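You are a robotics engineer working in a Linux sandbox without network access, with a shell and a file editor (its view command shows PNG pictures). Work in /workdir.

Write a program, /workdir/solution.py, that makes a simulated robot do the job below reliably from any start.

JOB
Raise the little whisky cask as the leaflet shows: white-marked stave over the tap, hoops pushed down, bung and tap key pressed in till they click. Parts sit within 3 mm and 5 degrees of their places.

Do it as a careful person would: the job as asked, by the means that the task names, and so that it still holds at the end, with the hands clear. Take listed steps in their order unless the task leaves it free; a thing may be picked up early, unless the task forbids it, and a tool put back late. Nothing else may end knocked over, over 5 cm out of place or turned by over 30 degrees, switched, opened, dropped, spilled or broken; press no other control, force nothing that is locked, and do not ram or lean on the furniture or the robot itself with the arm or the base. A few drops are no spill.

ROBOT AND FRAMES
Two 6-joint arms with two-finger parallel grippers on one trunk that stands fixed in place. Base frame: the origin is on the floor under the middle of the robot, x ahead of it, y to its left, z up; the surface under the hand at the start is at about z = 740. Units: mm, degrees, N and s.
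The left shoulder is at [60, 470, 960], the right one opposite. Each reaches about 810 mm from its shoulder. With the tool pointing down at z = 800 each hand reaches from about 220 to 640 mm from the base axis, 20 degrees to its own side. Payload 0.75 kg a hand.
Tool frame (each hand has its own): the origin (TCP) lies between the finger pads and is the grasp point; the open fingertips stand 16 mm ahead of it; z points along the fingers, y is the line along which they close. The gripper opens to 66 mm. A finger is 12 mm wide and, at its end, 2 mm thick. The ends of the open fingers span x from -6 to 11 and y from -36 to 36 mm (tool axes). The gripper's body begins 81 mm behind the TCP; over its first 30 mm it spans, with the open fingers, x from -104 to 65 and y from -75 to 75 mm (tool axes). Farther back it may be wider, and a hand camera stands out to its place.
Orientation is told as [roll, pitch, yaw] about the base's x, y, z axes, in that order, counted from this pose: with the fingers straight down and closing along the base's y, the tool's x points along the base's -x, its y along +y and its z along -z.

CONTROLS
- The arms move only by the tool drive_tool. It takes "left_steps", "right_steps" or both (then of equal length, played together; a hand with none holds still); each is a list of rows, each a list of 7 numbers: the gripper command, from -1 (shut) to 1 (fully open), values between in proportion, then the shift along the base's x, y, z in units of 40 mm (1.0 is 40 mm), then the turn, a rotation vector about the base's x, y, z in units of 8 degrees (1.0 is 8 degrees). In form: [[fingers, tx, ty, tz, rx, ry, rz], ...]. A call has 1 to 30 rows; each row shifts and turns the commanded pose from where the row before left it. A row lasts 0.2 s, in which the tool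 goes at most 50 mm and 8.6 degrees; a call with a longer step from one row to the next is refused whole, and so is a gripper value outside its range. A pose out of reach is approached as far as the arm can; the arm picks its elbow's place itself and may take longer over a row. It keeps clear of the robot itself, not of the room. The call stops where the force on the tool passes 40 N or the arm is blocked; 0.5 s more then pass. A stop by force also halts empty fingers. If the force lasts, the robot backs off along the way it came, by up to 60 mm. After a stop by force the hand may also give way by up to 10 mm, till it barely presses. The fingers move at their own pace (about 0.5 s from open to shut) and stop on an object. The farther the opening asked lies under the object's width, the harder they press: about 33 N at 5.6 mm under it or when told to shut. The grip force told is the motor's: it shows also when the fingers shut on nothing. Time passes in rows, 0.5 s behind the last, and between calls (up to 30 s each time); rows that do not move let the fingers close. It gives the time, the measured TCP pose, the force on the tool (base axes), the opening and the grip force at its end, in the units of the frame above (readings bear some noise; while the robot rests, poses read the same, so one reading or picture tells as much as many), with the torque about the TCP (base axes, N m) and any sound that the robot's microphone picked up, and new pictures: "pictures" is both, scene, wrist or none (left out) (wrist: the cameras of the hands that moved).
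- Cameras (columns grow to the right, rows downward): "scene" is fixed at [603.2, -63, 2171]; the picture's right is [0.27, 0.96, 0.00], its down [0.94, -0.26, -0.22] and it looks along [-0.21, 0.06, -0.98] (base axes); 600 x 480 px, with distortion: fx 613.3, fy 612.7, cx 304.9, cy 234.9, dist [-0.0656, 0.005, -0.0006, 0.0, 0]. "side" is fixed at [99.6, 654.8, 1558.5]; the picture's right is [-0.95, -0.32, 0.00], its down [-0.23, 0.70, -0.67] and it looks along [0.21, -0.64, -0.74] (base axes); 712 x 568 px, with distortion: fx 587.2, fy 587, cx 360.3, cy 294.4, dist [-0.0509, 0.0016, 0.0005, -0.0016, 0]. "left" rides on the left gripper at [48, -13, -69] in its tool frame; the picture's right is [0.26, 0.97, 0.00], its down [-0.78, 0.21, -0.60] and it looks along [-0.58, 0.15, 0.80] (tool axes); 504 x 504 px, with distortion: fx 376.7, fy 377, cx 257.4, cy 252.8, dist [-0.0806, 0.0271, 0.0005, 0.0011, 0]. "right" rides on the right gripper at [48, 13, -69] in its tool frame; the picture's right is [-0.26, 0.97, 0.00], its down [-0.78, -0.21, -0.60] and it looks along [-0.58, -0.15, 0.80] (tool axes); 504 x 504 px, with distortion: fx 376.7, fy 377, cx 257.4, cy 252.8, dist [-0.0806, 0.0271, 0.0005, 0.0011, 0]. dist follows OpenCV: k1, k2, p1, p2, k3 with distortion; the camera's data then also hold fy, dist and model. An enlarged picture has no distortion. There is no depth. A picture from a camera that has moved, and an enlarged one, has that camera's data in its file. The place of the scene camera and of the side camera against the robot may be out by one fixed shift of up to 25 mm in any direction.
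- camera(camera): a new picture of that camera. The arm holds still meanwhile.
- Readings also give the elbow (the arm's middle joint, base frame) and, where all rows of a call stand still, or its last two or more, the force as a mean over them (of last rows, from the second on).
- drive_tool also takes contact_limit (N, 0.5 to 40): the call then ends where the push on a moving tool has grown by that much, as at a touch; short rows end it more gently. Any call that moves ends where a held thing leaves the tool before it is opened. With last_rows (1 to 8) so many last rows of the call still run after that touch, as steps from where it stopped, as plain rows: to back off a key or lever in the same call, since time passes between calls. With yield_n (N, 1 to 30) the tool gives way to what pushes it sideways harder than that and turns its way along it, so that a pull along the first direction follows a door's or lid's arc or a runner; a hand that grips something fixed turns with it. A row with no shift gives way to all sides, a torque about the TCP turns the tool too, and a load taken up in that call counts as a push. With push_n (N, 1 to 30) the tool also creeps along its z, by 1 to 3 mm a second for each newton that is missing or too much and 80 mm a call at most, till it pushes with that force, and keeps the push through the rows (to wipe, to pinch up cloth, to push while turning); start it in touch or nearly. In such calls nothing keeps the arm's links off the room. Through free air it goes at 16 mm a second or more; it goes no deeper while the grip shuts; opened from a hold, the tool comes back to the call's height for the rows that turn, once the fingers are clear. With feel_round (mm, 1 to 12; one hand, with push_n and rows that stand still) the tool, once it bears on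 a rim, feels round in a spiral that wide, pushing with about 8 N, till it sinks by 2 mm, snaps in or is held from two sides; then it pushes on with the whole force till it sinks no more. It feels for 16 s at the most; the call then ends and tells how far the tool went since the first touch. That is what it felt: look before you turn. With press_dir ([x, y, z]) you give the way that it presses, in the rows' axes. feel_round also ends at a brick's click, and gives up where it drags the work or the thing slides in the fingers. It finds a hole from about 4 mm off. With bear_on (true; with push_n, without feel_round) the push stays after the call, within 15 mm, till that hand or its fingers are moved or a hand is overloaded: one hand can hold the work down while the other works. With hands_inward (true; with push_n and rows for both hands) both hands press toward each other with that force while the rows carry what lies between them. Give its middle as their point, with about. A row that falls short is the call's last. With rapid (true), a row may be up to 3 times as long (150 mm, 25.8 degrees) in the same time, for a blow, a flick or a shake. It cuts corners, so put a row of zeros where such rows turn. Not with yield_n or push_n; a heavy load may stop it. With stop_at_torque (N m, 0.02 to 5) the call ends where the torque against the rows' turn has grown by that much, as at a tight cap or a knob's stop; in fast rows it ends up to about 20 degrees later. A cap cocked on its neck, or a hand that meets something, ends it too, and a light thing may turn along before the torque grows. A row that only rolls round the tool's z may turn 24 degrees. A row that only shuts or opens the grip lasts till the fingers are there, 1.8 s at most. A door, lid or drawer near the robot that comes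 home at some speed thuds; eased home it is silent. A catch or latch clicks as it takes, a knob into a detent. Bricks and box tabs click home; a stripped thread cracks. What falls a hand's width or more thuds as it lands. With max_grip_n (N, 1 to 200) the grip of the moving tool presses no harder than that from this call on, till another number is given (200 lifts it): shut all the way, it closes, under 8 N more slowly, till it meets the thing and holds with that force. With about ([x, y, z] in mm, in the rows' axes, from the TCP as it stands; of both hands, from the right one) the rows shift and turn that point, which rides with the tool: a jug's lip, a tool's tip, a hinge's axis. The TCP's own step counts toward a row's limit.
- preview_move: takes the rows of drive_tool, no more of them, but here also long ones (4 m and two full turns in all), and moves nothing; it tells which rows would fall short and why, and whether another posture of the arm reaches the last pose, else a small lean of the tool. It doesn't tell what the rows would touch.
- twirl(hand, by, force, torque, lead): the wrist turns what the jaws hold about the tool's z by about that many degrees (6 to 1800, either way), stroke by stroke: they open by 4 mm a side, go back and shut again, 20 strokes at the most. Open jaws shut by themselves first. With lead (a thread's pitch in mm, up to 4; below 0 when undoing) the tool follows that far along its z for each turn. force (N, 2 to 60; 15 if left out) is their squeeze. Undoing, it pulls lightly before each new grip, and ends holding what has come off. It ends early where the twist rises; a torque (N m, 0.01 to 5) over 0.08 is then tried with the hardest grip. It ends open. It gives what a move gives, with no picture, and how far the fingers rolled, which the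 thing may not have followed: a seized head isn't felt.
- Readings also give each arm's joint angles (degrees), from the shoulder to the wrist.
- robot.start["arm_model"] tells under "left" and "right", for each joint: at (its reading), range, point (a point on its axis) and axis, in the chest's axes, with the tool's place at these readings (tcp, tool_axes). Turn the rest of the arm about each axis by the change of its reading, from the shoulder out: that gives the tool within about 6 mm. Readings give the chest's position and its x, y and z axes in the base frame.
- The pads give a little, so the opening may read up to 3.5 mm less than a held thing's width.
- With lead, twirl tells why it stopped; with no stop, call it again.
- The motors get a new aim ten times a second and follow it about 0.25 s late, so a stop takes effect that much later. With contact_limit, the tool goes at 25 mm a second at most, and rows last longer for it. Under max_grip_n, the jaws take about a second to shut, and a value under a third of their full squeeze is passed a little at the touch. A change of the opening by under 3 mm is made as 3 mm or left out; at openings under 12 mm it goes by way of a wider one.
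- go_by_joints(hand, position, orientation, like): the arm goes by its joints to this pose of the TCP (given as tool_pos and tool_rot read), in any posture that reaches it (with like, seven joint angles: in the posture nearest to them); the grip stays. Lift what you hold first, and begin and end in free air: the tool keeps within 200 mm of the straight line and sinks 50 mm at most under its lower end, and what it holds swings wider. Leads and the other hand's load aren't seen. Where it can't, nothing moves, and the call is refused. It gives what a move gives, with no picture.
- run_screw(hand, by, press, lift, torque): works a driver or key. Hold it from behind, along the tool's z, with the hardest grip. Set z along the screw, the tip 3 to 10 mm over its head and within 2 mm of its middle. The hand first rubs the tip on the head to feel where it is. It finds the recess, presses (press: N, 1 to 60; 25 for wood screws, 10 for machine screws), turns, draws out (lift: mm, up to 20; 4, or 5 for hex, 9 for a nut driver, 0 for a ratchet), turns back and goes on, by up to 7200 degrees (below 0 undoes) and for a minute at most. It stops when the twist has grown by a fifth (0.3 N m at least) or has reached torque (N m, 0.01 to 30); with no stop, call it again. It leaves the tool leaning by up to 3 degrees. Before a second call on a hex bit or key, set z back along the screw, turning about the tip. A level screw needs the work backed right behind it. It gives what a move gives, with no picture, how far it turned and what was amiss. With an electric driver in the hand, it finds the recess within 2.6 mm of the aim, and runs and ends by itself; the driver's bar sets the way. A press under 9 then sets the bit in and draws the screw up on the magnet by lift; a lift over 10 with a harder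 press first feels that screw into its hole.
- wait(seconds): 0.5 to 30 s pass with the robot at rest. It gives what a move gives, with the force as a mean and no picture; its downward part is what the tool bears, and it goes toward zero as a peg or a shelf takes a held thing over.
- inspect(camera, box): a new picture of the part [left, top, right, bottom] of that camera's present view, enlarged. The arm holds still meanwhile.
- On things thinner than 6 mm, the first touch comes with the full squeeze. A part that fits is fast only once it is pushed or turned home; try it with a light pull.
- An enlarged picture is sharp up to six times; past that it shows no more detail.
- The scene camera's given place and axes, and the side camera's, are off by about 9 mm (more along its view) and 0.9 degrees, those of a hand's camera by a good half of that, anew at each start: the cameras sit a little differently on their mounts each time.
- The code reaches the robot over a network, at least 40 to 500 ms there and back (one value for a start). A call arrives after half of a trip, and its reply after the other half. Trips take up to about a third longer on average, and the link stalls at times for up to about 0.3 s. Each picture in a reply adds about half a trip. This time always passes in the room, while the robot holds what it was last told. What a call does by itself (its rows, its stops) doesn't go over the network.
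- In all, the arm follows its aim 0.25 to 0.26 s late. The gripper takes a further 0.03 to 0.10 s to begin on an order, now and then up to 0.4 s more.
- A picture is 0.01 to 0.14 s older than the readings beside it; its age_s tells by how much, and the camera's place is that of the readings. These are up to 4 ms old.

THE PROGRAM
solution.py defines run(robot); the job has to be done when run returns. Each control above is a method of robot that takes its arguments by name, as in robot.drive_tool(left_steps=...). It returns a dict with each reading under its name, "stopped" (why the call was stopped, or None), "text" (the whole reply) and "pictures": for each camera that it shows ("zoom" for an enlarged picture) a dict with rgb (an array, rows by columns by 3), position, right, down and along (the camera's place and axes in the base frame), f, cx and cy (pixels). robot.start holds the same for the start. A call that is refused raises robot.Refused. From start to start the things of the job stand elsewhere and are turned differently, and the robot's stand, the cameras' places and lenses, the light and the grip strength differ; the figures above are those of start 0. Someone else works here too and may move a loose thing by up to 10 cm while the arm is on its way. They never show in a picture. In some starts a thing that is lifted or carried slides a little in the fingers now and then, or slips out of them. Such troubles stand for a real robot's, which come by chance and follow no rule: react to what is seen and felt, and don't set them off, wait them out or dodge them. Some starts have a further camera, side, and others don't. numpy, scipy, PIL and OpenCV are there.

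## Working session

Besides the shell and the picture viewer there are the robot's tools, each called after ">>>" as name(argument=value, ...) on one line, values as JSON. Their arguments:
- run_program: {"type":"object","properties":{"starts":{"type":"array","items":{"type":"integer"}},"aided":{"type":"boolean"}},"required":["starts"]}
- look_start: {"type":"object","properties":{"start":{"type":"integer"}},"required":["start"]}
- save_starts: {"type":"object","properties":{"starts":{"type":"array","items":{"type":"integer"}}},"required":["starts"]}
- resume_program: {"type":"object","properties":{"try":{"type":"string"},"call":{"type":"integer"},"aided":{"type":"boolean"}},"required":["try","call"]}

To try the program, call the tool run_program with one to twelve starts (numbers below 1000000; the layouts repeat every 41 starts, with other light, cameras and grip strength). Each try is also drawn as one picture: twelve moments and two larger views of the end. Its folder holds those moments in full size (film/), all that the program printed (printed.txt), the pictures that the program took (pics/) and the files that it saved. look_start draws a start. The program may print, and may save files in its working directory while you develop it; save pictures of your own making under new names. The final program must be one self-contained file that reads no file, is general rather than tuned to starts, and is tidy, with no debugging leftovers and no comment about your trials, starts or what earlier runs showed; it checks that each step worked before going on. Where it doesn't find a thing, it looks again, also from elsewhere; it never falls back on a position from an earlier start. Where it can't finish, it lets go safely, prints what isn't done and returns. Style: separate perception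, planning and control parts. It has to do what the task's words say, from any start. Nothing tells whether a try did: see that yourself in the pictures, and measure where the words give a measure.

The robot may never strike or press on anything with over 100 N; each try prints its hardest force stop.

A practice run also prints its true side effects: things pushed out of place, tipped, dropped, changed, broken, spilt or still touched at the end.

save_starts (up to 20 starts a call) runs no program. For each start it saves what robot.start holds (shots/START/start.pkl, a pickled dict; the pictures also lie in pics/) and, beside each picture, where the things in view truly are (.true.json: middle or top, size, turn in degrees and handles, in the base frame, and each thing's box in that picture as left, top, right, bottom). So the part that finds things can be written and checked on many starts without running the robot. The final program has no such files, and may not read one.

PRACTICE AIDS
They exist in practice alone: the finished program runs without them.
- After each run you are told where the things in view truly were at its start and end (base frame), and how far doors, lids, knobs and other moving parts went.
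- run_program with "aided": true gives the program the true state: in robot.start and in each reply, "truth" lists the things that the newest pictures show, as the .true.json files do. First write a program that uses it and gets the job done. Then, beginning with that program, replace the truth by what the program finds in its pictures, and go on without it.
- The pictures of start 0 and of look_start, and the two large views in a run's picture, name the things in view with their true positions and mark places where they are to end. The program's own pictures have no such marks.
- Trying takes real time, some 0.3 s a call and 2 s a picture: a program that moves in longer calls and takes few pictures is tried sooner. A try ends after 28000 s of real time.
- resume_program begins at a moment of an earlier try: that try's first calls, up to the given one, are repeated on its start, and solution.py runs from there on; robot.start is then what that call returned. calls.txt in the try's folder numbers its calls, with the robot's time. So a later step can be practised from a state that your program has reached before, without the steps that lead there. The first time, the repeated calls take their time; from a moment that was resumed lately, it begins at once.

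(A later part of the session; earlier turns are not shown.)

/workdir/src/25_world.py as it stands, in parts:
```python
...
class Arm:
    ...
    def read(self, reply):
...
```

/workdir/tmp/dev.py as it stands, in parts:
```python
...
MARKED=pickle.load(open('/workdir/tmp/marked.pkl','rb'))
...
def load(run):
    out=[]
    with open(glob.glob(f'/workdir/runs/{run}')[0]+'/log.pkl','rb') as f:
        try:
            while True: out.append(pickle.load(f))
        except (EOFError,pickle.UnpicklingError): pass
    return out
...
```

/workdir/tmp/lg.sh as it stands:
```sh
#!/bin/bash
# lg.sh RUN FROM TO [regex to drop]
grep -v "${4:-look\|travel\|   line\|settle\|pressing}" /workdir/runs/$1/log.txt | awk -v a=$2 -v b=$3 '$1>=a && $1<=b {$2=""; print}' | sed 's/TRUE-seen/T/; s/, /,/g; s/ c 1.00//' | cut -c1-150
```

>>> run_program(starts=[9,12,6,13,14,15,16,17,18,19,20,22], aided=true)

```text
start 9: the program ran to its end; ended at 1593 s after 857 calls; force stops 0; side effects: none; picture: runs/021_start9/film.png
truly, at the start (base frame, mm): marked tap stave middle [411.0, 131.0, 815.0], turned 0.0 degrees; oak stave middle [475.0, 316.0, 815.0], turned 0.0 degrees; oak stave middle [475.0, 279.0, 815.0], turned 0.0 degrees; oak stave middle [475.0, 242.0, 815.0], turned 0.0 degrees; oak stave middle [475.0, 205.0, 815.0], turned 0.0 degrees; oak stave middle [475.0, 168.0, 815.0], turned 0.0 degrees; oak stave middle [475.0, 131.0, 815.0], turned 0.0 degrees; oak stave middle [411.0, 316.0, 815.0], turned 0.0 degrees; oak stave middle [411.0, 279.0, 815.0], turned 0.0 degrees; oak stave middle [411.0, 242.0, 815.0], turned 0.0 degrees; oak stave middle [411.0, 205.0, 815.0], turned 0.0 degrees; oak stave middle [411.0, 168.0, 815.0], turned 0.0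 degrees; large hoop middle [289.0, -194.0, 747.0], turned -3.0 degrees; medium hoop middle [472.0, -183.0, 747.0], turned 113.0 degrees; small hoop middle [278.0, 311.0, 747.0], turned 5.0 degrees; cask lid middle [281.0, 138.0, 757.0], turned 87.0 degrees
truly, at the end (base frame, mm): marked tap stave middle [345.0, -5.0, 872.0], turned -90.0 degrees; oak stave middle [456.0, -5.0, 872.0], turned 90.0 degrees; oak stave middle [448.0, 23.0, 872.0], turned 120.0 degrees; oak stave middle [428.0, 43.0, 872.0], turned 150.0 degrees; oak stave middle [400.0, 51.0, 872.0], turned -180.0 degrees; oak stave middle [372.0, 43.0, 872.0], turned -150.0 degrees; oak stave middle [352.0, 23.0, 872.0], turned -120.0 degrees; oak stave middle [448.0, -33.0, 872.0], turned 60.0 degrees; oak stave middle [428.0, -53.0, 872.0], turned 30.0 degrees; oak stave middle [401.0, -60.0, 872.0], turned 0.0 degrees; oak stave middle [373.0, -53.0, 872.0], turned -30.0 degrees; oak stave middle [352.0, -32.0, 872.0], turned -60.0 degrees; large hoop middle [400.0, -5.0, 843.0], turned -18.0 degrees; medium hoop middle [400.0, -5.0, 883.0], turned -169.0 degrees; small hoop middle [400.0, -5.0, 923.0], turned 174.0 degrees; cask lid middle [401.0, -6.0, 951.0], turned -7.0 degrees
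calls 857 sim 1592.9 real 1937

start 12: the program ran to its end; ended at 1562 s after 740 calls; force stops 0; side effects: none; picture: runs/021_start12/film.png
truly, at the start (base frame, mm): marked tap stave middle [361.0, 230.0, 815.0], turned 0.0 degrees; oak stave middle [425.0, 415.0, 815.0], turned 0.0 degrees; oak stave middle [425.0, 378.0, 815.0], turned 0.0 degrees; oak stave middle [425.0, 341.0, 815.0], turned 0.0 degrees; oak stave middle [425.0, 304.0, 815.0], turned 0.0 degrees; oak stave middle [425.0, 267.0, 815.0], turned 0.0 degrees; oak stave middle [425.0, 230.0, 815.0], turned 0.0 degrees; oak stave middle [361.0, 415.0, 815.0], turned 0.0 degrees; oak stave middle [361.0, 378.0, 815.0], turned 0.0 degrees; oak stave middle [361.0, 341.0, 815.0], turned 0.0 degrees; oak stave middle [361.0, 304.0, 815.0], turned 0.0 degrees; oak stave middle [361.0, 267.0, 815.0], turned 0.0 degrees; large hoop middle [255.0, -70.0, 747.0], turned 90.0 degrees; medium hoop middle [453.0, -64.0, 747.0], turned 3.0 degrees; small hoop middle [255.0, 399.0, 747.0], turned 91.0 degrees; cask lid middle [257.0, 244.0, 757.0], turned 95.0 degrees
truly, at the end (base frame, mm): marked tap stave middle [295.0, 95.0, 872.0], turned -90.0 degrees; oak stave middle [322.0, 143.0, 872.0], turned -150.0 degrees; oak stave middle [398.0, 67.0, 872.0], turned 60.0 degrees; oak stave middle [406.0, 95.0, 872.0], turned 90.0 degrees; oak stave middle [398.0, 122.0, 872.0], turned 120.0 degrees; oak stave middle [378.0, 143.0, 872.0], turned 150.0 degrees; oak stave middle [350.0, 150.0, 872.0], turned 180.0 degrees; oak stave middle [302.0, 123.0, 872.0], turned -120.0 degrees; oak stave middle [378.0, 47.0, 872.0], turned 30.0 degrees; oak stave middle [302.0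, 67.0, 872.0], turned -60.0 degrees; oak stave middle [323.0, 47.0, 872.0], turned -30.0 degrees; oak stave middle [351.0, 39.0, 872.0], turned 0.0 degrees; large hoop middle [350.0, 95.0, 844.0], turned -64.0 degrees; medium hoop middle [350.0, 95.0, 883.0], turned 6.0 degrees; small hoop middle [350.0, 95.0, 923.0], turned -105.0 degrees; cask lid middle [351.0, 96.0, 951.0], turned 128.0 degrees
calls 740 sim 1562.1 real 1868

start 6: the program ran to its end; ended at 1659 s after 870 calls; force stops 0; side effects: none; picture: runs/021_start6/film.png
truly, at the start (base frame, mm): marked tap stave middle [411.0, 180.0, 815.0], turned 0.0 degrees; oak stave middle [475.0, 365.0, 815.0], turned 0.0 degrees; oak stave middle [475.0, 328.0, 815.0], turned 0.0 degrees; oak stave middle [475.0, 291.0, 815.0], turned 0.0 degrees; oak stave middle [475.0, 254.0, 815.0], turned 0.0 degrees; oak stave middle [475.0, 217.0, 815.0], turned 0.0 degrees; oak stave middle [475.0, 180.0, 815.0], turned 0.0 degrees; oak stave middle [411.0, 365.0, 815.0], turned 0.0 degrees; oak stave middle [411.0, 328.0, 815.0], turned 0.0 degrees; oak stave middle [411.0, 291.0, 815.0], turned 0.0 degrees; oak stave middle [411.0, 254.0, 815.0], turned 0.0 degrees; oak stave middle [411.0, 217.0, 815.0], turned 0.0 degrees; large hoop middle [301.0, -158.0, 747.0], turned 86.0 degrees; medium hoop middle [567.0, -88.0, 747.0], turned 87.0 degrees; small hoop middle [289.0, 326.0, 747.0], turned 96.0 degrees; cask lid middle [556.0, 92.0, 757.0], turned 85.0 degrees
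truly, at the end (base frame, mm): marked tap stave middle [345.0, 45.0, 872.0], turned -90.0 degrees; oak stave middle [456.0, 45.0, 872.0], turned 90.0 degrees; oak stave middle [448.0, 73.0, 872.0], turned 120.0 degrees; oak stave middle [428.0, 93.0, 872.0], turned 150.0 degrees; oak stave middle [400.0, 100.0, 872.0], turned -180.0 degrees; oak stave middle [352.0, 73.0, 872.0], turned -120.0 degrees; oak stave middle [372.0, 93.0, 872.0], turned -150.0 degrees; oak stave middle [352.0, 18.0, 872.0], turned -60.0 degrees; oak stave middle [428.0, -3.0, 872.0], turned 30.0 degrees; oak stave middle [448.0, 18.0, 872.0], turned 60.0 degrees; oak stave middle [400.0, -10.0, 872.0], turned 0.0 degrees; oak stave middle [372.0, -3.0, 872.0], turned -30.0 degrees; large hoop middle [400.0, 45.0, 843.0], turned -114.0 degrees; medium hoop middle [400.0, 45.0, 883.0], turned 99.0 degrees; small hoop middle [400.0, 45.0, 924.0], turned -75.0 degrees; cask lid middle [400.0, 46.0, 951.0], turned 140.0 degrees
Trying again: stopped in row 7 (right hand): the held thing left the tool; the commanded pose is now the measured one
calls 870 sim 1658.5 real 1949

start 13: the program ran to its end; ended at 1938 s after 1055 calls; force stops 0; side effects: none; picture: runs/021_start13/film.png
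truly, at the start (base frame, mm): marked tap stave middle [511.0, 231.0, 815.0], turned 0.0 degrees; oak stave middle [575.0, 416.0, 815.0], turned 0.0 degrees; oak stave middle [575.0, 379.0, 815.0], turned 0.0 degrees; oak stave middle [575.0, 342.0, 815.0], turned 0.0 degrees; oak stave middle [575.0, 305.0, 815.0], turned 0.0 degrees; oak stave middle [575.0, 268.0, 815.0], turned 0.0 degrees; oak stave middle [575.0, 231.0, 815.0], turned 0.0 degrees; oak stave middle [511.0, 416.0, 815.0], turned 0.0 degrees; oak stave middle [511.0, 379.0, 815.0], turned 0.0 degrees; oak stave middle [511.0, 342.0, 815.0], turned 0.0 degrees; oak stave middle [511.0, 305.0, 815.0], turned 0.0 degrees; oak stave middle [511.0, 268.0, 815.0], turned 0.0 degrees; large hoop middle [383.0, -77.0, 747.0], turned 88.0 degrees; medium hoop middle [628.0, -108.0, 747.0], turned 154.0 degrees; small hoop middle [393.0, 391.0, 747.0], turned 84.0 degrees; cask lid middle [385.0, 240.0, 757.0], turned 85.0 degrees
truly, at the end (base frame, mm): marked tap stave middle [445.0, 95.0, 872.0], turned -90.0 degrees; oak stave middle [452.0, 123.0, 872.0], turned -120.0 degrees; oak stave middle [501.0, 151.0, 872.0], turned 180.0 degrees; oak stave middle [500.0, 40.0, 872.0], turned 0.0 degrees; oak stave middle [556.0, 95.0, 872.0], turned 90.0 degrees; oak stave middle [473.0, 47.0, 872.0], turned -30.0 degrees; oak stave middle [452.0, 67.0, 872.0], turned -60.0 degrees; oak stave middle [473.0, 143.0, 872.0], turned -150.0 degrees; oak stave middle [548.0, 122.0, 872.0], turned 120.0 degrees; oak stave middle [528.0, 47.0, 872.0], turned 30.0 degrees; oak stave middle [548.0, 67.0, 872.0], turned 60.0 degrees; oak stave middle [528.0, 143.0, 872.0], turned 150.0 degrees; large hoop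 middle [500.0, 95.0, 843.0], turned 43.0 degrees; medium hoop middle [500.0, 95.0, 883.0], turned 178.0 degrees; small hoop middle [500.0, 95.0, 923.0], turned -7.0 degrees; cask lid middle [501.0, 96.0, 951.0], turned 0.0 degrees
Trying again: the tap key is not in the fingers
calls 1055 sim 1937.7 real 2261

start 14: the program ran to its end; ended at 1579 s after 761 calls; force stops 0; side effects: none; picture: runs/021_start14/film.png
truly, at the start (base frame, mm): marked tap stave middle [461.0, 230.0, 815.0], turned 0.0 degrees; oak stave middle [525.0, 415.0, 815.0], turned 0.0 degrees; oak stave middle [525.0, 378.0, 815.0], turned 0.0 degrees; oak stave middle [525.0, 341.0, 815.0], turned 0.0 degrees; oak stave middle [525.0, 304.0, 815.0], turned 0.0 degrees; oak stave middle [525.0, 267.0, 815.0], turned 0.0 degrees; oak stave middle [525.0, 230.0, 815.0], turned 0.0 degrees; oak stave middle [461.0, 415.0, 815.0], turned 0.0 degrees; oak stave middle [461.0, 378.0, 815.0], turned 0.0 degrees; oak stave middle [461.0, 341.0, 815.0], turned 0.0 degrees; oak stave middle [461.0, 304.0, 815.0], turned 0.0 degrees; oak stave middle [461.0, 267.0, 815.0], turned 0.0 degrees; large hoop middle [361.0, -71.0, 747.0], turned 95.0 degrees; medium hoop middle [579.0, -107.0, 747.0], turned 178.0 degrees; small hoop middle [339.0, 389.0, 747.0], turned -69.0 degrees; cask lid middle [353.0, 239.0, 757.0], turned 88.0 degrees
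truly, at the end (base frame, mm): marked tap stave middle [395.0, 95.0, 872.0], turned -90.0 degrees; oak stave middle [402.0, 123.0, 872.0], turned -120.0 degrees; oak stave middle [449.0, 150.0, 872.0], turned 180.0 degrees; oak stave middle [498.0, 123.0, 872.0], turned 120.0 degrees; oak stave middle [506.0, 95.0, 872.0], turned 90.0 degrees; oak stave middle [422.0, 47.0, 872.0], turned -30.0 degrees; oak stave middle [478.0, 143.0, 872.0], turned 150.0 degrees; oak stave middle [422.0, 143.0, 872.0], turned -150.0 degrees; oak stave middle [402.0, 67.0, 872.0], turned -60.0 degrees; oak stave middle [450.0, 39.0, 872.0], turned 0.0 degrees; oak stave middle [498.0, 67.0, 872.0], turned 60.0 degrees; oak stave middle [478.0, 47.0, 872.0], turned 30.0 degrees; large hoop middle [450.0, 95.0, 842.0], turned 48.0 degrees; medium hoop middle [450.0, 95.0, 884.0], turned -129.0 degrees; small hoop middle [450.0, 95.0, 922.0], turned -159.0 degrees; cask lid middle [451.0, 95.0, 951.0], turned -107.0 degrees
calls 761 sim 1579.3 real 1933

start 15: the program ran to its end; ended at 2038 s after 899 calls; force stops 0; side effects: cask hoop small on the floor; picture: runs/021_start15/film.png
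truly, at the start (base frame, mm): marked tap stave middle [461.0, 180.0, 815.0], turned 0.0 degrees; oak stave middle [525.0, 365.0, 815.0], turned 0.0 degrees; oak stave middle [525.0, 328.0, 815.0], turned 0.0 degrees; oak stave middle [525.0, 291.0, 815.0], turned 0.0 degrees; oak stave middle [525.0, 254.0, 815.0], turned 0.0 degrees; oak stave middle [525.0, 217.0, 815.0], turned 0.0 degrees; oak stave middle [525.0, 180.0, 815.0], turned 0.0 degrees; oak stave middle [461.0, 365.0, 815.0], turned 0.0 degrees; oak stave middle [461.0, 328.0, 815.0], turned 0.0 degrees; oak stave middle [461.0, 291.0, 815.0], turned 0.0 degrees; oak stave middle [461.0, 254.0, 815.0], turned 0.0 degrees; oak stave middle [461.0, 217.0, 815.0], turned 0.0 degrees; large hoop middle [355.0, -120.0, 747.0], turned 90.0 degrees; medium hoop middle [539.0, -151.0, 747.0], turned 163.0 degrees; small hoop middle [349.0, 336.0, 747.0], turned 86.0 degrees; cask lid middle [363.0, 192.0, 757.0], turned 84.0 degrees
truly, at the end (base frame, mm): 
Trying again: stopped in row 20 (left hand): the held thing left the tool; the commanded pose is now the measured one
Stopped, as the small hoop was not found. Not done: fitting the small hoop, pressing in the lid, pressing in the bung, pressing in the tap key.
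calls 899 sim 2037.5 real 1965

start 16: the program ran to its end; ended at 1808 s after 949 calls; force stops 0; side effects: none; picture: runs/021_start16/film.png
truly, at the start (base frame, mm): marked tap stave middle [461.0, 230.0, 815.0], turned 0.0 degrees; oak stave middle [525.0, 415.0, 815.0], turned 0.0 degrees; oak stave middle [525.0, 378.0, 815.0], turned 0.0 degrees; oak stave middle [525.0, 341.0, 815.0], turned 0.0 degrees; oak stave middle [525.0, 304.0, 815.0], turned 0.0 degrees; oak stave middle [525.0, 267.0, 815.0], turned 0.0 degrees; oak stave middle [525.0, 230.0, 815.0], turned 0.0 degrees; oak stave middle [461.0, 415.0, 815.0], turned 0.0 degrees; oak stave middle [461.0, 378.0, 815.0], turned 0.0 degrees; oak stave middle [461.0, 341.0, 815.0], turned 0.0 degrees; oak stave middle [461.0, 304.0, 815.0], turned 0.0 degrees; oak stave middle [461.0, 267.0, 815.0], turned 0.0 degrees; large hoop middle [343.0, -66.0, 747.0], turned 92.0 degrees; medium hoop middle [655.0, -125.0, 747.0], turned 180.0 degrees; small hoop middle [331.0, 408.0, 747.0], turned 86.0 degrees; cask lid middle [342.0, 233.0, 757.0], turned 90.0 degrees
truly, at the end (base frame, mm): marked tap stave middle [395.0, 95.0, 872.0], turned -90.0 degrees; oak stave middle [402.0, 123.0, 872.0], turned -120.0 degrees; oak stave middle [450.0, 150.0, 872.0], turned 180.0 degrees; oak stave middle [422.0, 48.0, 872.0], turned -30.0 degrees; oak stave middle [506.0, 96.0, 872.0], turned 90.0 degrees; oak stave middle [498.0, 123.0, 872.0], turned 120.0 degrees; oak stave middle [478.0, 143.0, 872.0], turned 150.0 degrees; oak stave middle [422.0, 143.0, 872.0], turned -150.0 degrees; oak stave middle [402.0, 68.0, 872.0], turned -60.0 degrees; oak stave middle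 [498.0, 68.0, 872.0], turned 60.0 degrees; oak stave middle [478.0, 47.0, 872.0], turned 30.0 degrees; oak stave middle [450.0, 40.0, 872.0], turned 0.0 degrees; large hoop middle [450.0, 95.0, 843.0], turned 150.0 degrees; medium hoop middle [450.0, 95.0, 884.0], turned -142.0 degrees; small hoop middle [450.0, 95.0, 921.0], turned -178.0 degrees; cask lid middle [450.0, 96.0, 951.0], turned 11.0 degrees
Trying again: the lid is no longer where it was
calls 949 sim 1808.0 real 2146

start 17: the program ran to its end; ended at 1421 s after 665 calls; force stops 0; side effects: none; picture: runs/021_start17/film.png
truly, at the start (base frame, mm): marked tap stave middle [361.0, 181.0, 815.0], turned 0.0 degrees; oak stave middle [425.0, 366.0, 815.0], turned 0.0 degrees; oak stave middle [425.0, 329.0, 815.0], turned 0.0 degrees; oak stave middle [425.0, 292.0, 815.0], turned 0.0 degrees; oak stave middle [425.0, 255.0, 815.0], turned 0.0 degrees; oak stave middle [425.0, 218.0, 815.0], turned 0.0 degrees; oak stave middle [425.0, 181.0, 815.0], turned 0.0 degrees; oak stave middle [361.0, 366.0, 815.0], turned 0.0 degrees; oak stave middle [361.0, 329.0, 815.0], turned 0.0 degrees; oak stave middle [361.0, 292.0, 815.0], turned 0.0 degrees; oak stave middle [361.0, 255.0, 815.0], turned 0.0 degrees; oak stave middle [361.0, 218.0, 815.0], turned 0.0 degrees; large hoop middle [266.0, -143.0, 747.0], turned 101.0 degrees; medium hoop middle [441.0, -145.0, 747.0], turned 177.0 degrees; small hoop middle [224.0, 362.0, 747.0], turned 87.0 degrees; cask lid middle [250.0, 188.0, 757.0], turned 91.0 degrees
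truly, at the end (base frame, mm): marked tap stave middle [294.0, 45.0, 872.0], turned -90.0 degrees; oak stave middle [405.0, 45.0, 872.0], turned 90.0 degrees; oak stave middle [398.0, 72.0, 872.0], turned 119.0 degrees; oak stave middle [302.0, 73.0, 872.0], turned -120.0 degrees; oak stave middle [322.0, 93.0, 872.0], turned -150.0 degrees; oak stave middle [379.0, 93.0, 872.0], turned 150.0 degrees; oak stave middle [350.0, 101.0, 872.0], turned 180.0 degrees; oak stave middle [322.0, -3.0, 872.0], turned -30.0 degrees; oak stave middle [378.0, -3.0, 872.0], turned 30.0 degrees; oak stave middle [301.0, 18.0, 872.0], turned -60.0 degrees; oak stave middle [349.0, -11.0, 872.0], turned 0.0 degrees; oak stave middle [398.0, 17.0, 872.0], turned 60.0 degrees; large hoop middle [355.0, 40.0, 927.0], turned 17.0 degrees; medium hoop middle [441.0, -145.0, 747.0], turned 177.0 degrees; small hoop middle [224.0, 362.0, 747.0], turned 87.0 degrees; cask lid middle [250.0, 188.0, 757.0], turned 91.0 degrees
Trying again: the large hoop does not show in the fingers
Stopped, as the large hoop was not found. Not done: fitting the large hoop, fitting the medium hoop, fitting the small hoop, pressing in the lid, pressing in the bung, pressing in the tap key.
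calls 665 sim 1421.4 real 1422

start 18: the program ran to its end; ended at 1891 s after 818 calls; force stops 0; side effects: none; picture: runs/021_start18/film.png
truly, at the start (base frame, mm): marked tap stave middle [411.0, 230.0, 815.0], turned 0.0 degrees; oak stave middle [475.0, 415.0, 815.0], turned 0.0 degrees; oak stave middle [475.0, 378.0, 815.0], turned 0.0 degrees; oak stave middle [475.0, 341.0, 815.0], turned 0.0 degrees; oak stave middle [475.0, 304.0, 815.0], turned 0.0 degrees; oak stave middle [475.0, 267.0, 815.0], turned 0.0 degrees; oak stave middle [475.0, 230.0, 815.0], turned 0.0 degrees; oak stave middle [411.0, 415.0, 815.0], turned 0.0 degrees; oak stave middle [411.0, 378.0, 815.0], turned 0.0 degrees; oak stave middle [411.0, 341.0, 815.0], turned 0.0 degrees; oak stave middle [411.0, 304.0, 815.0], turned 0.0 degrees; oak stave middle [411.0, 267.0, 815.0], turned 0.0 degrees; large hoop middle [292.0, -95.0, 747.0], turned 100.0 degrees; medium hoop middle [515.0, -80.0, 747.0], turned 106.0 degrees; small hoop middle [306.0, 388.0, 747.0], turned 95.0 degrees; cask lid middle [289.0, 234.0, 757.0], turned 91.0 degrees
truly, at the end (base frame, mm): marked tap stave middle [345.0, 95.0, 872.0], turned -90.0 degrees; oak stave middle [352.0, 123.0, 872.0], turned -120.0 degrees; oak stave middle [400.0, 150.0, 872.0], turned 180.0 degrees; oak stave middle [448.0, 67.0, 872.0], turned 60.0 degrees; oak stave middle [456.0, 95.0, 872.0], turned 90.0 degrees; oak stave middle [448.0, 122.0, 872.0], turned 120.0 degrees; oak stave middle [428.0, 143.0, 872.0], turned 150.0 degrees; oak stave middle [373.0, 143.0, 872.0], turned -150.0 degrees; oak stave middle [428.0, 47.0, 872.0], turned 30.0 degrees; oak stave middle [352.0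, 67.0, 872.0], turned -60.0 degrees; oak stave middle [373.0, 47.0, 872.0], turned -30.0 degrees; oak stave middle [400.0, 40.0, 872.0], turned 0.0 degrees; large hoop middle [400.0, 95.0, 844.0], turned 154.0 degrees; medium hoop middle [400.0, 95.0, 884.0], turned 120.0 degrees; small hoop middle [400.0, 95.0, 922.0], turned -50.0 degrees; cask lid middle [400.0, 94.0, 951.0], turned -166.0 degrees
calls 818 sim 1891.0 real 2189

start 19: the program ran to its end; ended at 1792 s after 823 calls; force stops 0; side effects: none; picture: runs/021_start19/film.png
truly, at the start (base frame, mm): marked tap stave middle [411.0, 181.0, 815.0], turned 0.0 degrees; oak stave middle [475.0, 366.0, 815.0], turned 0.0 degrees; oak stave middle [475.0, 329.0, 815.0], turned 0.0 degrees; oak stave middle [475.0, 292.0, 815.0], turned 0.0 degrees; oak stave middle [475.0, 255.0, 815.0], turned 0.0 degrees; oak stave middle [475.0, 218.0, 815.0], turned 0.0 degrees; oak stave middle [475.0, 181.0, 815.0], turned 0.0 degrees; oak stave middle [411.0, 366.0, 815.0], turned 0.0 degrees; oak stave middle [411.0, 329.0, 815.0], turned 0.0 degrees; oak stave middle [411.0, 292.0, 815.0], turned 0.0 degrees; oak stave middle [411.0, 255.0, 815.0], turned 0.0 degrees; oak stave middle [411.0, 218.0, 815.0], turned 0.0 degrees; large hoop middle [290.0, -130.0, 747.0], turned 92.0 degrees; medium hoop middle [450.0, -144.0, 747.0], turned -89.0 degrees; small hoop middle [296.0, 348.0, 747.0], turned 106.0 degrees; cask lid middle [292.0, 183.0, 757.0], turned 90.0 degrees
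truly, at the end (base frame, mm): marked tap stave middle [345.0, 45.0, 872.0], turned -90.0 degrees; oak stave middle [456.0, 45.0, 872.0], turned 90.0 degrees; oak stave middle [448.0, 73.0, 872.0], turned 120.0 degrees; oak stave middle [428.0, 93.0, 872.0], turned 150.0 degrees; oak stave middle [400.0, 100.0, 872.0], turned 180.0 degrees; oak stave middle [373.0, 93.0, 872.0], turned -150.0 degrees; oak stave middle [352.0, 73.0, 872.0], turned -120.0 degrees; oak stave middle [428.0, -3.0, 872.0], turned 30.0 degrees; oak stave middle [448.0, 17.0, 872.0], turned 60.0 degrees; oak stave middle [400.0, -10.0, 872.0], turned 0.0 degrees; oak stave middle [372.0, -3.0, 872.0], turned -30.0 degrees; oak stave middle [352.0, 17.0, 872.0], turned -60.0 degrees; large hoop middle [400.0, 45.0, 843.0], turned -141.0 degrees; medium hoop middle [400.0, 45.0, 884.0], turned -26.0 degrees; small hoop middle [400.0, 45.0, 923.0], turned -155.0 degrees; cask lid middle [401.0, 45.0, 951.0], turned 109.0 degrees
calls 823 sim 1791.3 real 2090

start 20: the program ran to its end; ended at 1507 s after 834 calls; force stops 0; side effects: none; picture: runs/021_start20/film.png
truly, at the start (base frame, mm): marked tap stave middle [361.0, 181.0, 815.0], turned 0.0 degrees; oak stave middle [425.0, 366.0, 815.0], turned 0.0 degrees; oak stave middle [425.0, 329.0, 815.0], turned 0.0 degrees; oak stave middle [425.0, 292.0, 815.0], turned 0.0 degrees; oak stave middle [425.0, 255.0, 815.0], turned 0.0 degrees; oak stave middle [425.0, 218.0, 815.0], turned 0.0 degrees; oak stave middle [425.0, 181.0, 815.0], turned 0.0 degrees; oak stave middle [361.0, 366.0, 815.0], turned 0.0 degrees; oak stave middle [361.0, 329.0, 815.0], turned 0.0 degrees; oak stave middle [361.0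, 292.0, 815.0], turned 0.0 degrees; oak stave middle [361.0, 255.0, 815.0], turned 0.0 degrees; oak stave middle [361.0, 218.0, 815.0], turned 0.0 degrees; large hoop middle [295.0, -158.0, 747.0], turned 74.0 degrees; medium hoop middle [485.0, -136.0, 747.0], turned 10.0 degrees; small hoop middle [236.0, 360.0, 747.0], turned 84.0 degrees; cask lid middle [240.0, 193.0, 757.0], turned 82.0 degrees
truly, at the end (base frame, mm): marked tap stave middle [295.0, 45.0, 872.0], turned -90.0 degrees; oak stave middle [350.0, 101.0, 872.0], turned -180.0 degrees; oak stave middle [406.0, 45.0, 872.0], turned 90.0 degrees; oak stave middle [398.0, 73.0, 872.0], turned 120.0 degrees; oak stave middle [302.0, 73.0, 872.0], turned -120.0 degrees; oak stave middle [322.0, 93.0, 872.0], turned -150.0 degrees; oak stave middle [378.0, 93.0, 872.0], turned 150.0 degrees; oak stave middle [398.0, 17.0, 872.0], turned 60.0 degrees; oak stave middle [378.0, -3.0, 872.0], turned 30.0 degrees; oak stave middle [302.0, 18.0, 872.0], turned -60.0 degrees; oak stave middle [350.0, -10.0, 872.0], turned 0.0 degrees; oak stave middle [323.0, -3.0, 872.0], turned -30.0 degrees; large hoop middle [350.0, 45.0, 844.0], turned -53.0 degrees; medium hoop middle [350.0, 45.0, 883.0], turned 22.0 degrees; small hoop middle [350.0, 45.0, 921.0], turned -20.0 degrees; cask lid middle [351.0, 45.0, 951.0], turned 114.0 degrees
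calls 834 sim 1506.8 real 1824

start 22: the program ran to its end; ended at 1756 s after 940 calls; force stops 0; side effects: none; picture: runs/021_start22/film.png
truly, at the start (base frame, mm): marked tap stave middle [411.0, 130.0, 815.0], turned 0.0 degrees; oak stave middle [475.0, 315.0, 815.0], turned 0.0 degrees; oak stave middle [475.0, 278.0, 815.0], turned 0.0 degrees; oak stave middle [475.0, 241.0, 815.0], turned 0.0 degrees; oak stave middle [475.0, 204.0, 815.0], turned 0.0 degrees; oak stave middle [475.0, 167.0, 815.0], turned 0.0 degrees; oak stave middle [475.0, 130.0, 815.0], turned 0.0 degrees; oak stave middle [411.0, 315.0, 815.0], turned 0.0 degrees; oak stave middle [411.0, 278.0, 815.0], turned 0.0 degrees; oak stave middle [411.0, 241.0, 815.0], turned 0.0 degrees; oak stave middle [411.0, 204.0, 815.0], turned 0.0 degrees; oak stave middle [411.0, 167.0, 815.0], turned 0.0 degrees; large hoop middle [323.0, -176.0, 747.0], turned 91.0 degrees; medium hoop middle [535.0, -185.0, 747.0], turned 109.0 degrees; small hoop middle [287.0, 291.0, 747.0], turned 93.0 degrees; cask lid middle [311.0, 145.0, 757.0], turned 91.0 degrees
truly, at the end (base frame, mm): marked tap stave middle [345.0, -5.0, 872.0], turned -90.0 degrees; oak stave middle [456.0, -5.0, 872.0], turned 90.0 degrees; oak stave middle [448.0, 23.0, 872.0], turned 120.0 degrees; oak stave middle [428.0, 43.0, 872.0], turned 150.0 degrees; oak stave middle [400.0, 50.0, 872.0], turned 180.0 degrees; oak stave middle [373.0, 43.0, 872.0], turned -150.0 degrees; oak stave middle [352.0, 23.0, 872.0], turned -120.0 degrees; oak stave middle [449.0, -33.0, 872.0], turned 60.0 degrees; oak stave middle [428.0, -53.0, 872.0], turned 30.0 degrees; oak stave middle [400.0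, -60.0, 872.0], turned -1.0 degrees; oak stave middle [372.0, -53.0, 872.0], turned -30.0 degrees; oak stave middle [352.0, -33.0, 872.0], turned -60.0 degrees; large hoop middle [400.0, -5.0, 844.0], turned -52.0 degrees; medium hoop middle [401.0, -5.0, 884.0], turned 145.0 degrees; small hoop middle [400.0, -5.0, 923.0], turned -91.0 degrees; cask lid middle [401.0, -5.0, 951.0], turned -170.0 degrees
Trying again: stopped in row 7 (right hand): the held thing left the tool; the commanded pose is now the measured one
calls 940 sim 1755.6 real 2138
```

```bash
cd /workdir
cat > tmp/sum.sh <<'E'
#!/bin/bash
# sum.sh RUNNO : last home readings, snaps, mishaps
for d in /workdir/runs/$1_start*; do echo -n "$(basename $d) snaps $(grep -c 'click True' $d/log.txt) low $(grep -c 'lowered False' $d/log.txt) mis $(grep -c MISHAP $d/log.txt) "; for t in "large hoop" "medium hoop" "small hoop" "lid" "bung" "tap key"; do grep "at_rest $t" $d/log.txt | tail -1 | sed 's/.*home\[[^,]*,[^,]*, \([^]]*\)\].*/[\1]/; s/, /,/g; s/,-\?0.0\]/]/' | cut -c1-40 | tr '\n' ' '; done; echo; done
E
chmod +x tmp/sum.sh; tmp/sum.sh 021; for s in 6 15 22 13; do echo == $s; n=$(grep -m1 "MISHAP \(stopped\|the tap key is not\)" runs/021_start$s/log.txt | awk '{print $1}'); tmp/lg.sh 021_start$s $((n-12)) $((n+9)) 'look\|settle\|STOPPED\|TEXT'; done
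```

```text
021_start12 snaps 2 low 1 mis 0 [0.9,2.2,1.0] [-0.5,0.3,-0.3] [0.3,-1.4,-1.0] [0.4,-0.3,0.1] [0.9,-0.4,-0.8] [0.3,-0.6,-0.8,0.5] 
021_start13 snaps 2 low 1 mis 1 [0.2,0.4,-0.0] [0.4,-1.1,-2.8] [0.6,-1.9,-2.3] [0.5,-0.1,-0.3] [0.2,0.8,-0.4] [0.3,-1.4,-0.5,-0.7] 
021_start14 snaps 2 low 0 mis 0 [-0.3,-0.8,0.6] [1.3,2.6,-1.1] [-0.5,-2.6,-1.1] [0.4,-0.3,0.2] [-0.1,0.2,1.3] [0.2,1.0,-1.1,-0.3] 
021_start15 snaps 0 low 0 mis 4 [1.0,2.2,0.4] [-0.8,0.3,-0.1] [5.5,7.2,2.8,-0.3] 
021_start16 snaps 2 low 2 mis 1 [1.0,-2.6,-1.3] [1.3,1.0,2.4] [-0.8,-1.3,-0.0] [0.7,-0.4,0.1] [-0.1,0.0,0.0] [0.2,0.6,-1.0,0.9] 
021_start17 snaps 0 low 0 mis 5 [100.0,-4.6,-9.1] 
021_start18 snaps 2 low 0 mis 1 [1.1,-3.0,-0.4] [1.3,0.4,-1.2] [0.1,-0.3,0.3] [0.4,-0.2,0.2] [-0.3,0.0,-0.1] [0.4,-1.5,0.4,-0.6] 
021_start19 snaps 2 low 0 mis 0 [0.6,0.4,0.9] [1.3,2.1,-0.3] [0.2,-2.3,-0.4] [0.2,0.1,0.1] [-0.2,-0.0,0.1] [0.5,0.5,-0.0,0.4] 
021_start20 snaps 2 low 0 mis 0 [1.5,1.1,-0.6] [1.0,-1.1,-0.9] [-1.6,1.1,-1.0] [0.3,0.1,0.0] [0.0,0.3,-0.2] [0.5,0.2,0.3] 
021_start22 snaps 2 low 0 mis 1 [1.1,1.9,1.2] [1.2,-0.5,0.7] [0.6,-0.9,-0.2] [0.3,-0.0,-0.1] [-0.1,0.3,-0.0] [0.9,0.8,-0.5,-0.2] 
021_start6 snaps 2 low 1 mis 1 [0.9,1.4,-0.4] [0.0,0.8,2.0] [1.3,2.3,-1.9] [0.5,-0.3,-0.1] [0.8,-0.1,-0.2] [0.7,0.7,-2.5,0.7] 
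021_start9 snaps 2 low 0 mis 0 [0.8,-0.8,2.9] [0.3,2.3,0.2] [0.5,1.3,2.5] [0.4,0.1,-0.2] [0.8,-0.3,1.0] [0.9,0.9,-0.2,-0.9] 
== 6
370  CHECKPOINT before closing the ring
371  travel left err [1.5,-0.6,0.4] q [-58,24,59,6,83,-90]
373  travel left err [-0.7,0.1,0.4] q [-34,36,45,-34,93,-139]
374  at_rest stave0>0 2 sup 0.58 n 52 home[-0.6,-0.0,-0.1,-0.0,0.0,-0.2] T [0.4,0.3,-0.2] tilt 5
374  at_rest stave1>10 2 sup 0.95 n 37 home[0.4,0.0,0.0,-0.0,0.0,0.3] T [0.0,1.2,-0.3] tilt 5
374  at_rest stave2>2 2 sup 0.93 n 30 home[0.2,-0.0,-0.1,-0.0,0.0,0.0] T [0.5,0.9,-0.2] tilt 5
374  at_rest stave3>11 2 sup 0.82 n 34 home[-0.4,-0.0,0.0,-0.1,-0.0,0.1] T [-0.3,0.9,-0.3] tilt 6
374  at_rest stave4>3 2 sup 0.90 n 31 home[0.2,0.0,-0.1,-0.0,0.0,0.4] T [-0.2,1.3,-0.3] tilt 5
374  at_rest stave5>9 2 sup 0.95 n 38 home[0.3,-0.0,-0.0,0.1,0.0,0.9] T [0.3,0.3,-0.3] tilt 5
374  at_rest stave6>5 2 sup 0.94 n 52 home[1.0,-0.2,-0.0,-0.0,0.0,0.3] T [-0.6,0.8,-0.3] tilt 5
374  at_rest stave7>8 2 sup 0.92 n 52 home[-0.6,0.0,-0.1,0.1,0.0,0.2] T [-0.2,1.2,-0.2] tilt 5
374  at_rest stave8>4 2 sup 0.97 n 37 home[-0.2,0.0,0.0,-0.1,-0.0,-0.0] T [0.5,0.8,-0.3] tilt 5
374  at_rest stave9>7 2 sup 0.94 n 35 home[-1.2,-0.1,-0.2,0.2,-0.0,-0.1] T [0.1,1.1,-0.2] tilt 5
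374  at_rest stave10>1 2 sup 0.83 n 53 home[0.7,0.0,-0.0,-0.1,0.0,-0.5] T [0.6,0.1,-0.3] tilt 5
374  at_rest stave11>6 2 sup 0.97 n 29 home[-0.1,-0.2,-0.1,0.3,-0.0,0.0] T [0.1,1.0,-0.3] tilt 5
375  CHECKPOINT before fitting the large hoop
375  TAKE right large hoop grip 6 slant 21 [-99.6,-203.7,0.1] yaw 39 tilt 0
376  travel right err [2.1,1.1,0.1] q [62,33,92,-27,58,124]
377  at_rest large hoop 1 sup 0.96 n 76 c 0.94 [-99.4,-203.9,0.2] yaw 39 tilt 0 T [0.4,1.8,-0.2] tilt 0
379  line right err [0.9,-0.1,0.3] F [0.0,1.7,1.4] w 14.3
380  line right err [-0.0,-0.3,-0.8] F [0.9,0.2,1.1] w 14.3
381  shut 1.3
382  MISHAP stopped in row 7 (right hand): the held thing left the tool; the commanded pose is now the measured one
384  travel right err [0.4,0.8,0.3] q [61,33,93,-27,57,124]
385  line right err [0.2,0.3,0.3] F [-0.2,-0.1,1.2] w 0.0
386  line right err [1.4,2.5,2.6] F [1.5,1.0,1.9] w 0.0
386  lowered True [1.5,2.7,0.7,0.6,-0.3,0.0]
388  line right err [-0.8,-0.1,-1.4] F [-0.2,-0.4,-3.5] w 14.0
390  travel right err [-0.9,-0.9,-1.3] q [64,29,87,-11,72,128]
== 15
653  CHECKPOINT before fitting the small hoop
653  TAKE left small hoop grip 8 slant 11 [-101.1,291.6,-0.1] yaw -56 tilt 0
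654  travel left err [1.5,-0.8,1.5] q [-21,19,114,-19,50,136]
655  at_rest small hoop 1 sup 0.97 n 59 c 0.63 [-101.2,291.3,-0.1] yaw -56 tilt 0 T [0.2,0.6,0.1] tilt 0
657  line left err [0.1,-0.5,0.5] F [0.5,0.0,2.5] w 13.5
658  line left err [-2.3,0.3,0.3] F [0.8,-0.3,1.5] w 13.5
662  shut 0.7
663  line left err [-0.7,0.3,0.2] F [0.6,0.3,-4.2] w 0.7
664  travel right err [-1.2,-0.8,0.6] q [0,-40,110,0,85,0]
665  MISHAP stopped in row 20 (left hand): the held thing left the tool; the commanded pose is now the measured one
667  travel left err [-0.1,1.2,0.4] q [-21,19,115,-20,50,136]
668  line left err [-0.1,0.1,0.2] F [-2.4,1.4,0.5] w 0.0
669  line left err [-1.0,-0.5,0.2] F [0.8,0.3,2.2] w 0.0
669  lowered True [-0.8,-0.4,-1.0,-0.1,0.1,-0.3]
671  line left err [-0.7,0.3,-1.2] F [-0.4,-0.7,-2.9] w 14.0
673  travel left err [-0.4,-1.2,-0.9] q [-25,14,110,4,65,118]
== 22
373  CHECKPOINT before closing the ring
374  travel left err [1.1,-1.6,0.7] q [-57,33,40,1,93,-67]
376  travel left err [0.4,-0.1,-0.1] q [-34,33,53,-42,84,-120]
377  at_rest stave0>0 2 sup 0.52 n 44 home[-0.1,-0.0,-0.0,-0.1,-0.0,0.0] T [-0.7,-0.2,-0.3] tilt 5
377  at_rest stave1>11 2 sup 0.94 n 49 home[-0.7,-0.1,0.1,-0.0,0.0,-0.8] T [-0.4,0.6,-0.4] tilt 5
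377  at_rest stave2>1 2 sup 0.88 n 52 home[-0.6,0.1,0.1,0.0,0.0,0.0] T [0.2,0.0,-0.4] tilt 5
377  at_rest stave3>10 2 sup 0.82 n 34 home[-0.7,-0.0,0.0,-0.0,-0.0,0.2] T [-0.9,0.6,-0.4] tilt 5
377  at_rest stave4>2 2 sup 0.82 n 45 home[0.1,0.0,0.1,-0.0,0.0,-0.3] T [0.6,0.9,-0.4] tilt 5
377  at_rest stave5>9 2 sup 0.94 n 33 home[0.2,-0.0,0.0,0.0,0.0,0.2] T [0.2,0.5,-0.3] tilt 5
377  at_rest stave6>3 2 sup 0.97 n 33 home[0.6,0.0,-0.0,-0.0,0.0,0.3] T [-0.6,1.2,-0.3] tilt 5
377  at_rest stave7>8 2 sup 0.90 n 52 home[0.5,-0.0,-0.0,-0.0,-0.0,0.4] T [0.7,0.7,-0.3] tilt 5
377  at_rest stave8>4 2 sup 0.89 n 37 home[0.3,0.0,0.0,-0.1,0.0,-0.1] T [0.2,0.6,-0.3] tilt 5
377  at_rest stave9>7 2 sup 0.88 n 49 home[-0.7,-0.1,-0.0,0.2,-0.0,0.2] T [0.4,0.6,-0.3] tilt 5
377  at_rest stave10>5 2 sup 1.00 n 40 home[-0.0,-0.2,0.1,0.1,-0.0,0.2] T [-0.2,0.7,-0.5] tilt 5
377  at_rest stave11>6 2 sup 0.95 n 41 home[-0.9,-0.2,0.1,0.1,-0.0,-0.2] T [0.4,1.8,-0.4] tilt 5
378  CHECKPOINT before fitting the large hoop
378  TAKE right large hoop grip 13 slant 11 [-77.1,-171.7,0.1] yaw -171 tilt 0
379  travel right err [0.5,0.8,1.3] q [57,22,110,-5,60,138]
380  at_rest large hoop 1 sup 0.96 n 55 c 0.89 [-77.4,-171.8,0.1] yaw -171 tilt 0 T [0.4,1.7,-0.1] tilt 0
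382  line right err [-0.9,-0.7,-0.2] F [0.4,0.4,2.4] w 13.7
383  line right err [-0.3,0.6,-0.2] F [-1.5,-0.8,1.7] w 13.7
384  shut 0.7
385  MISHAP stopped in row 7 (right hand): the held thing left the tool; the commanded pose is now the measured one
387  travel right err [0.4,-0.3,-0.2] q [56,22,111,-5,58,138]
388  line right err [0.3,1.0,0.9] F [-1.4,-2.9,-0.2] w 0.0
390  line right err [0.1,-0.6,-0.3] F [0.9,-0.2,1.6] w 0.0
390  lowered True [0.2,-0.9,-1.2,-0.1,-0.3,-0.2]
392  line right err [0.2,-0.8,-1.0] F [-0.2,-1.1,-3.6] w 14.0
394  travel right err [-0.3,-1.1,-1.1] q [50,18,102,0,59,132]
== 13
931  travel right err [0.1,-1.3,0.2] q [78,44,73,-43,75,-141]
932  at_rest tap key 2 sup 0.78 n 170 c 0.95 [-127.9,-174.0,12.7] yaw -120 tilt 103
932  TAKE left tap key grip 13 slant 38 [-127.9,-174.0,12.7] yaw -120 tilt 103
934  travel right err [1.7,1.0,-0.1] q [0,-40,110,0,85,0]
936  travel left err [1.4,-5.2,15.8] q [-70,41,80,47,36,-71]
937  at_rest tap key 1 sup 0.69 n 61 c 0.89 [-128.1,-174.2,12.7] yaw -121 tilt 103
939  line left err [-0.3,1.3,-1.4] F [-1.3,4.6,2.2] w 52.0
941  line left err [0.1,0.3,-0.1] F [-2.5,5.1,3.5] w 51.9
942  shut 0.0
942  MISHAP the tap key is not in the fingers
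944  line left err [-1.2,0.0,0.0] F [2.2,-6.1,-3.4] w 51.8
946  travel left err [-1.2,1.2,-1.2] q [-57,46,68,-12,49,-142]
948  travel left err [0.4,0.5,0.8] q [-74,44,66,31,56,-145]
949  at_rest tap key 2 sup 0.06 n 171 c 0.05 BAD [-127.3,-171.4,12.6] yaw -110 tilt 103
950  travel left err [-0.1,1.2,-1.5] q [-67,30,74,9,67,-12]
```

```bash
cd /workdir && cat > tmp/p8.py <<'E'
exec(open('/workdir/tmp/dev.py').read())
for run,a,b,h in (('021_start15',661,667,'left'),('021_start6',380,383,'right'),('021_start22',383,386,'right')):
    s=int(run.split('start')[1]); off=np.r_[MARKED[s]-(11,135.9),740]
    for kind,n,d in load(run):
        if kind=='call' and a<=n<=b:
            r=d['reply']; print(n,r['time_s'],d['name'],len(d['args'].get(h+'_steps',[])),r[h+'_tool_pos']-off,r[h+'_tool_rot'],r[h+'_gripper_width'],r[h+'_gripper_force'],r.get('heard'))
E
python3 tmp/p8.py; grep -h "in_fingers" runs/021_start15/log.txt | cut -c1-100 | tail -8; tmp/lg.sh 021_start17 385 425 'settle\|STOPPED\|TEXT\|at_rest stave'; ls runs/021_start15/film
```

```text
661 1386.6 drive_tool 2 [-69.  247.1  27.9] [5.8, -13.6, -143.3] 13.5 0.1 None
662 1388.1 drive_tool 3 [-68.8 247.6  27.7] [5.7, -13.4, -143.3] 0.7 32.8 None
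663 1390.4 drive_tool 7 [-70.4 247.9  79.9] [6.0, -13.5, -143.1] 0.7 33.2 None
664 1395.9 drive_tool 0 [-70.4 247.8  80. ] [6.0, -13.5, -143.2] 0.7 33.5 None
665 1401.3 drive_tool 27 [-17.4  72.4 267.8] [1.6, -2.8, -37.6] 0.0 25.9 thud
666 1402.5 go_by_joints 0 [-17.5  72.4 267.8] [1.6, -2.8, -37.5] 0.0 25.5 thud
667 1408.1 drive_tool 23 [-69.7 248.7  80.3] [6.1, -13.9, -143.9] 0.0 25.8 None
380 737.6 drive_tool 5 [ -55.4 -151.    23.4] [6.7, -21.2, -47.1] 14.3 0.0 None
381 738.9 drive_tool 3 [ -55.5 -151.5   23.5] [6.7, -21.3, -47.3] 1.3 33.3 None
382 741.5 drive_tool 7 [ -54.5 -151.4   76. ] [7.2, -21.5, -47.9] 0.0 23.9 None
383 742.4 go_by_joints 0 [ -54.6 -152.3   76. ] [6.9, -21.7, -48.0] 0.0 23.0 None
383 738.7 drive_tool 5 [-136.1 -182.3   22.7] [-5.3, -11.2, -77.1] 13.7 0.1 None
384 739.9 drive_tool 3 [-136.2 -182.4   22.5] [-5.4, -11.2, -77.1] 0.7 33.1 None
385 742.3 drive_tool 7 [-135.9 -182.6   73.9] [-5.1, -11.2, -77.3] 0.0 26.1 None
386 743.2 go_by_joints 0 [-135.7 -182.7   73.9] [-5.1, -11.2, -77.3] 0.0 26.3 None
 287  631.1  in_fingers 2 sup 0.88 n 77 c 1.00 [-0.3, -0.8, 0.0, -0.1, 0.0, -0.0] TRUE-seen [0.1, 1.
 317  685.6  in_fingers 2 sup 0.88 n 72 c 1.00 [0.0, 0.4, -0.4, 0.2, -0.2, 0.6] TRUE-seen [0.3, 0.9,
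 348  753.5  in_fingers 2 sup 0.92 n 85 c 1.00 [-1.0, -0.7, -0.5, -0.2, 0.4, -0.2] TRUE-seen [-1.3, 
 372  799.7  in_fingers 2 sup 0.82 n 90 c 1.00 [-0.6, -0.6, -0.1, -0.2, 0.2, 0.3] TRUE-seen [0.1, -0
 394  845.0  in_fingers 2 sup 0.91 n 91 c 1.00 [-0.7, 0.1, 0.2, 0.1, 0.2, 0.5] TRUE-seen [-0.3, 1.0,
 422  897.5  in_fingers 2 sup 0.91 n 76 c 1.00 [1.0, 0.2, 0.2, 0.1, -0.4, -0.7] TRUE-seen [-0.2, 0.7
 451  965.1  in_fingers 2 sup 0.94 n 189 c 1.00 [-0.6, 1.1, 1.5, -0.1, 1.2, -0.5] TRUE-seen [-0.4, 1
 569 1206.0  in_fingers 2 sup 0.90 n 188 c 1.00 [-0.5, 1.1, 0.9, -0.0, 0.5, -0.6] TRUE-seen [0.2, 0.
385  look left True miss 0.3 doubt 0.3
386  travel right err [0.6,-0.8,0.1] q [-7,-16,140,31,69,-43]
387  look right True miss 0.3 doubt 0.6
389  travel right err [2.1,-0.2,0.1] q [47,52,40,17,63,-147]
390  look right True miss 0.6 doubt 0.4
391  travel left err [-0.3,0.3,1.2] q [-71,-12,140,34,80,-8]
392  look left True miss 0.5 doubt 0.3
393  travel right err [-0.5,-0.3,0.9] q [44,38,54,-16,80,-119]
394  look right True miss 0.1 doubt 0.4
396  travel left err [0.2,0.3,0.6] q [-15,40,49,10,82,-150]
397  look left False miss 0.0 doubt 0.3
398  travel right err [0.9,0.7,0.2] q [76,4,104,-4,61,2]
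399  look right True miss 0.2 doubt 0.4
401  travel right err [-0.1,-1.0,0.0] q [-10,45,67,57,83,73]
402  look right True miss 0.4 doubt 0.7
404  travel right err [-0.8,-0.4,0.5] q [30,3,96,27,96,88]
405  look right True miss 0.5 doubt 0.5
406  travel left err [-0.6,-0.3,-0.5] q [-18,26,54,-35,95,-113]
407  look left True miss 0.5 doubt 0.3
408  travel right err [-0.2,-0.1,-0.5] q [62,15,77,25,75,103]
409  look right True miss 0.5 doubt 0.5
410  travel left err [-1.2,-1.6,-0.0] q [17,0,120,-15,93,18]
411  look left True miss 0.3 doubt 0.4
412  travel right err [-1.1,0.9,-0.3] q [25,-15,110,0,88,-31]
413  look right True miss 0.3 doubt 0.5
414  travel right err [0.6,-1.3,-0.8] q [31,11,109,-7,32,95]
415  look right False miss 0.0 doubt 0.4
416  travel right err [0.5,-0.9,-1.0] q [48,14,97,13,29,131]
417  look right True miss 0.2 doubt 0.4
418  travel left err [0.3,0.1,0.3] q [26,40,56,-39,84,-134]
419  look left True miss 0.3 doubt 0.5
420  travel left err [-0.3,0.1,-0.6] q [-51,-5,103,-28,77,-38]
421  look left True miss 0.4 doubt 0.3
422  travel right err [0.3,-0.0,0.6] q [37,18,108,12,30,132]
423  look right True miss 0.6 doubt 0.4
424  travel right err [-0.2,1.2,-0.4] q [47,-23,117,3,88,50]
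425  look right True miss 0.3 doubt 0.5
425  MISHAP the large hoop was not found
00_0s.png
01_57s.png
02_109s.png
03_188s.png
04_290s.png
05_457s.png
06_740s.png
07_924s.png
08_1142s.png
09_1410s.png
10_1739s.png
11_2038s.png
```

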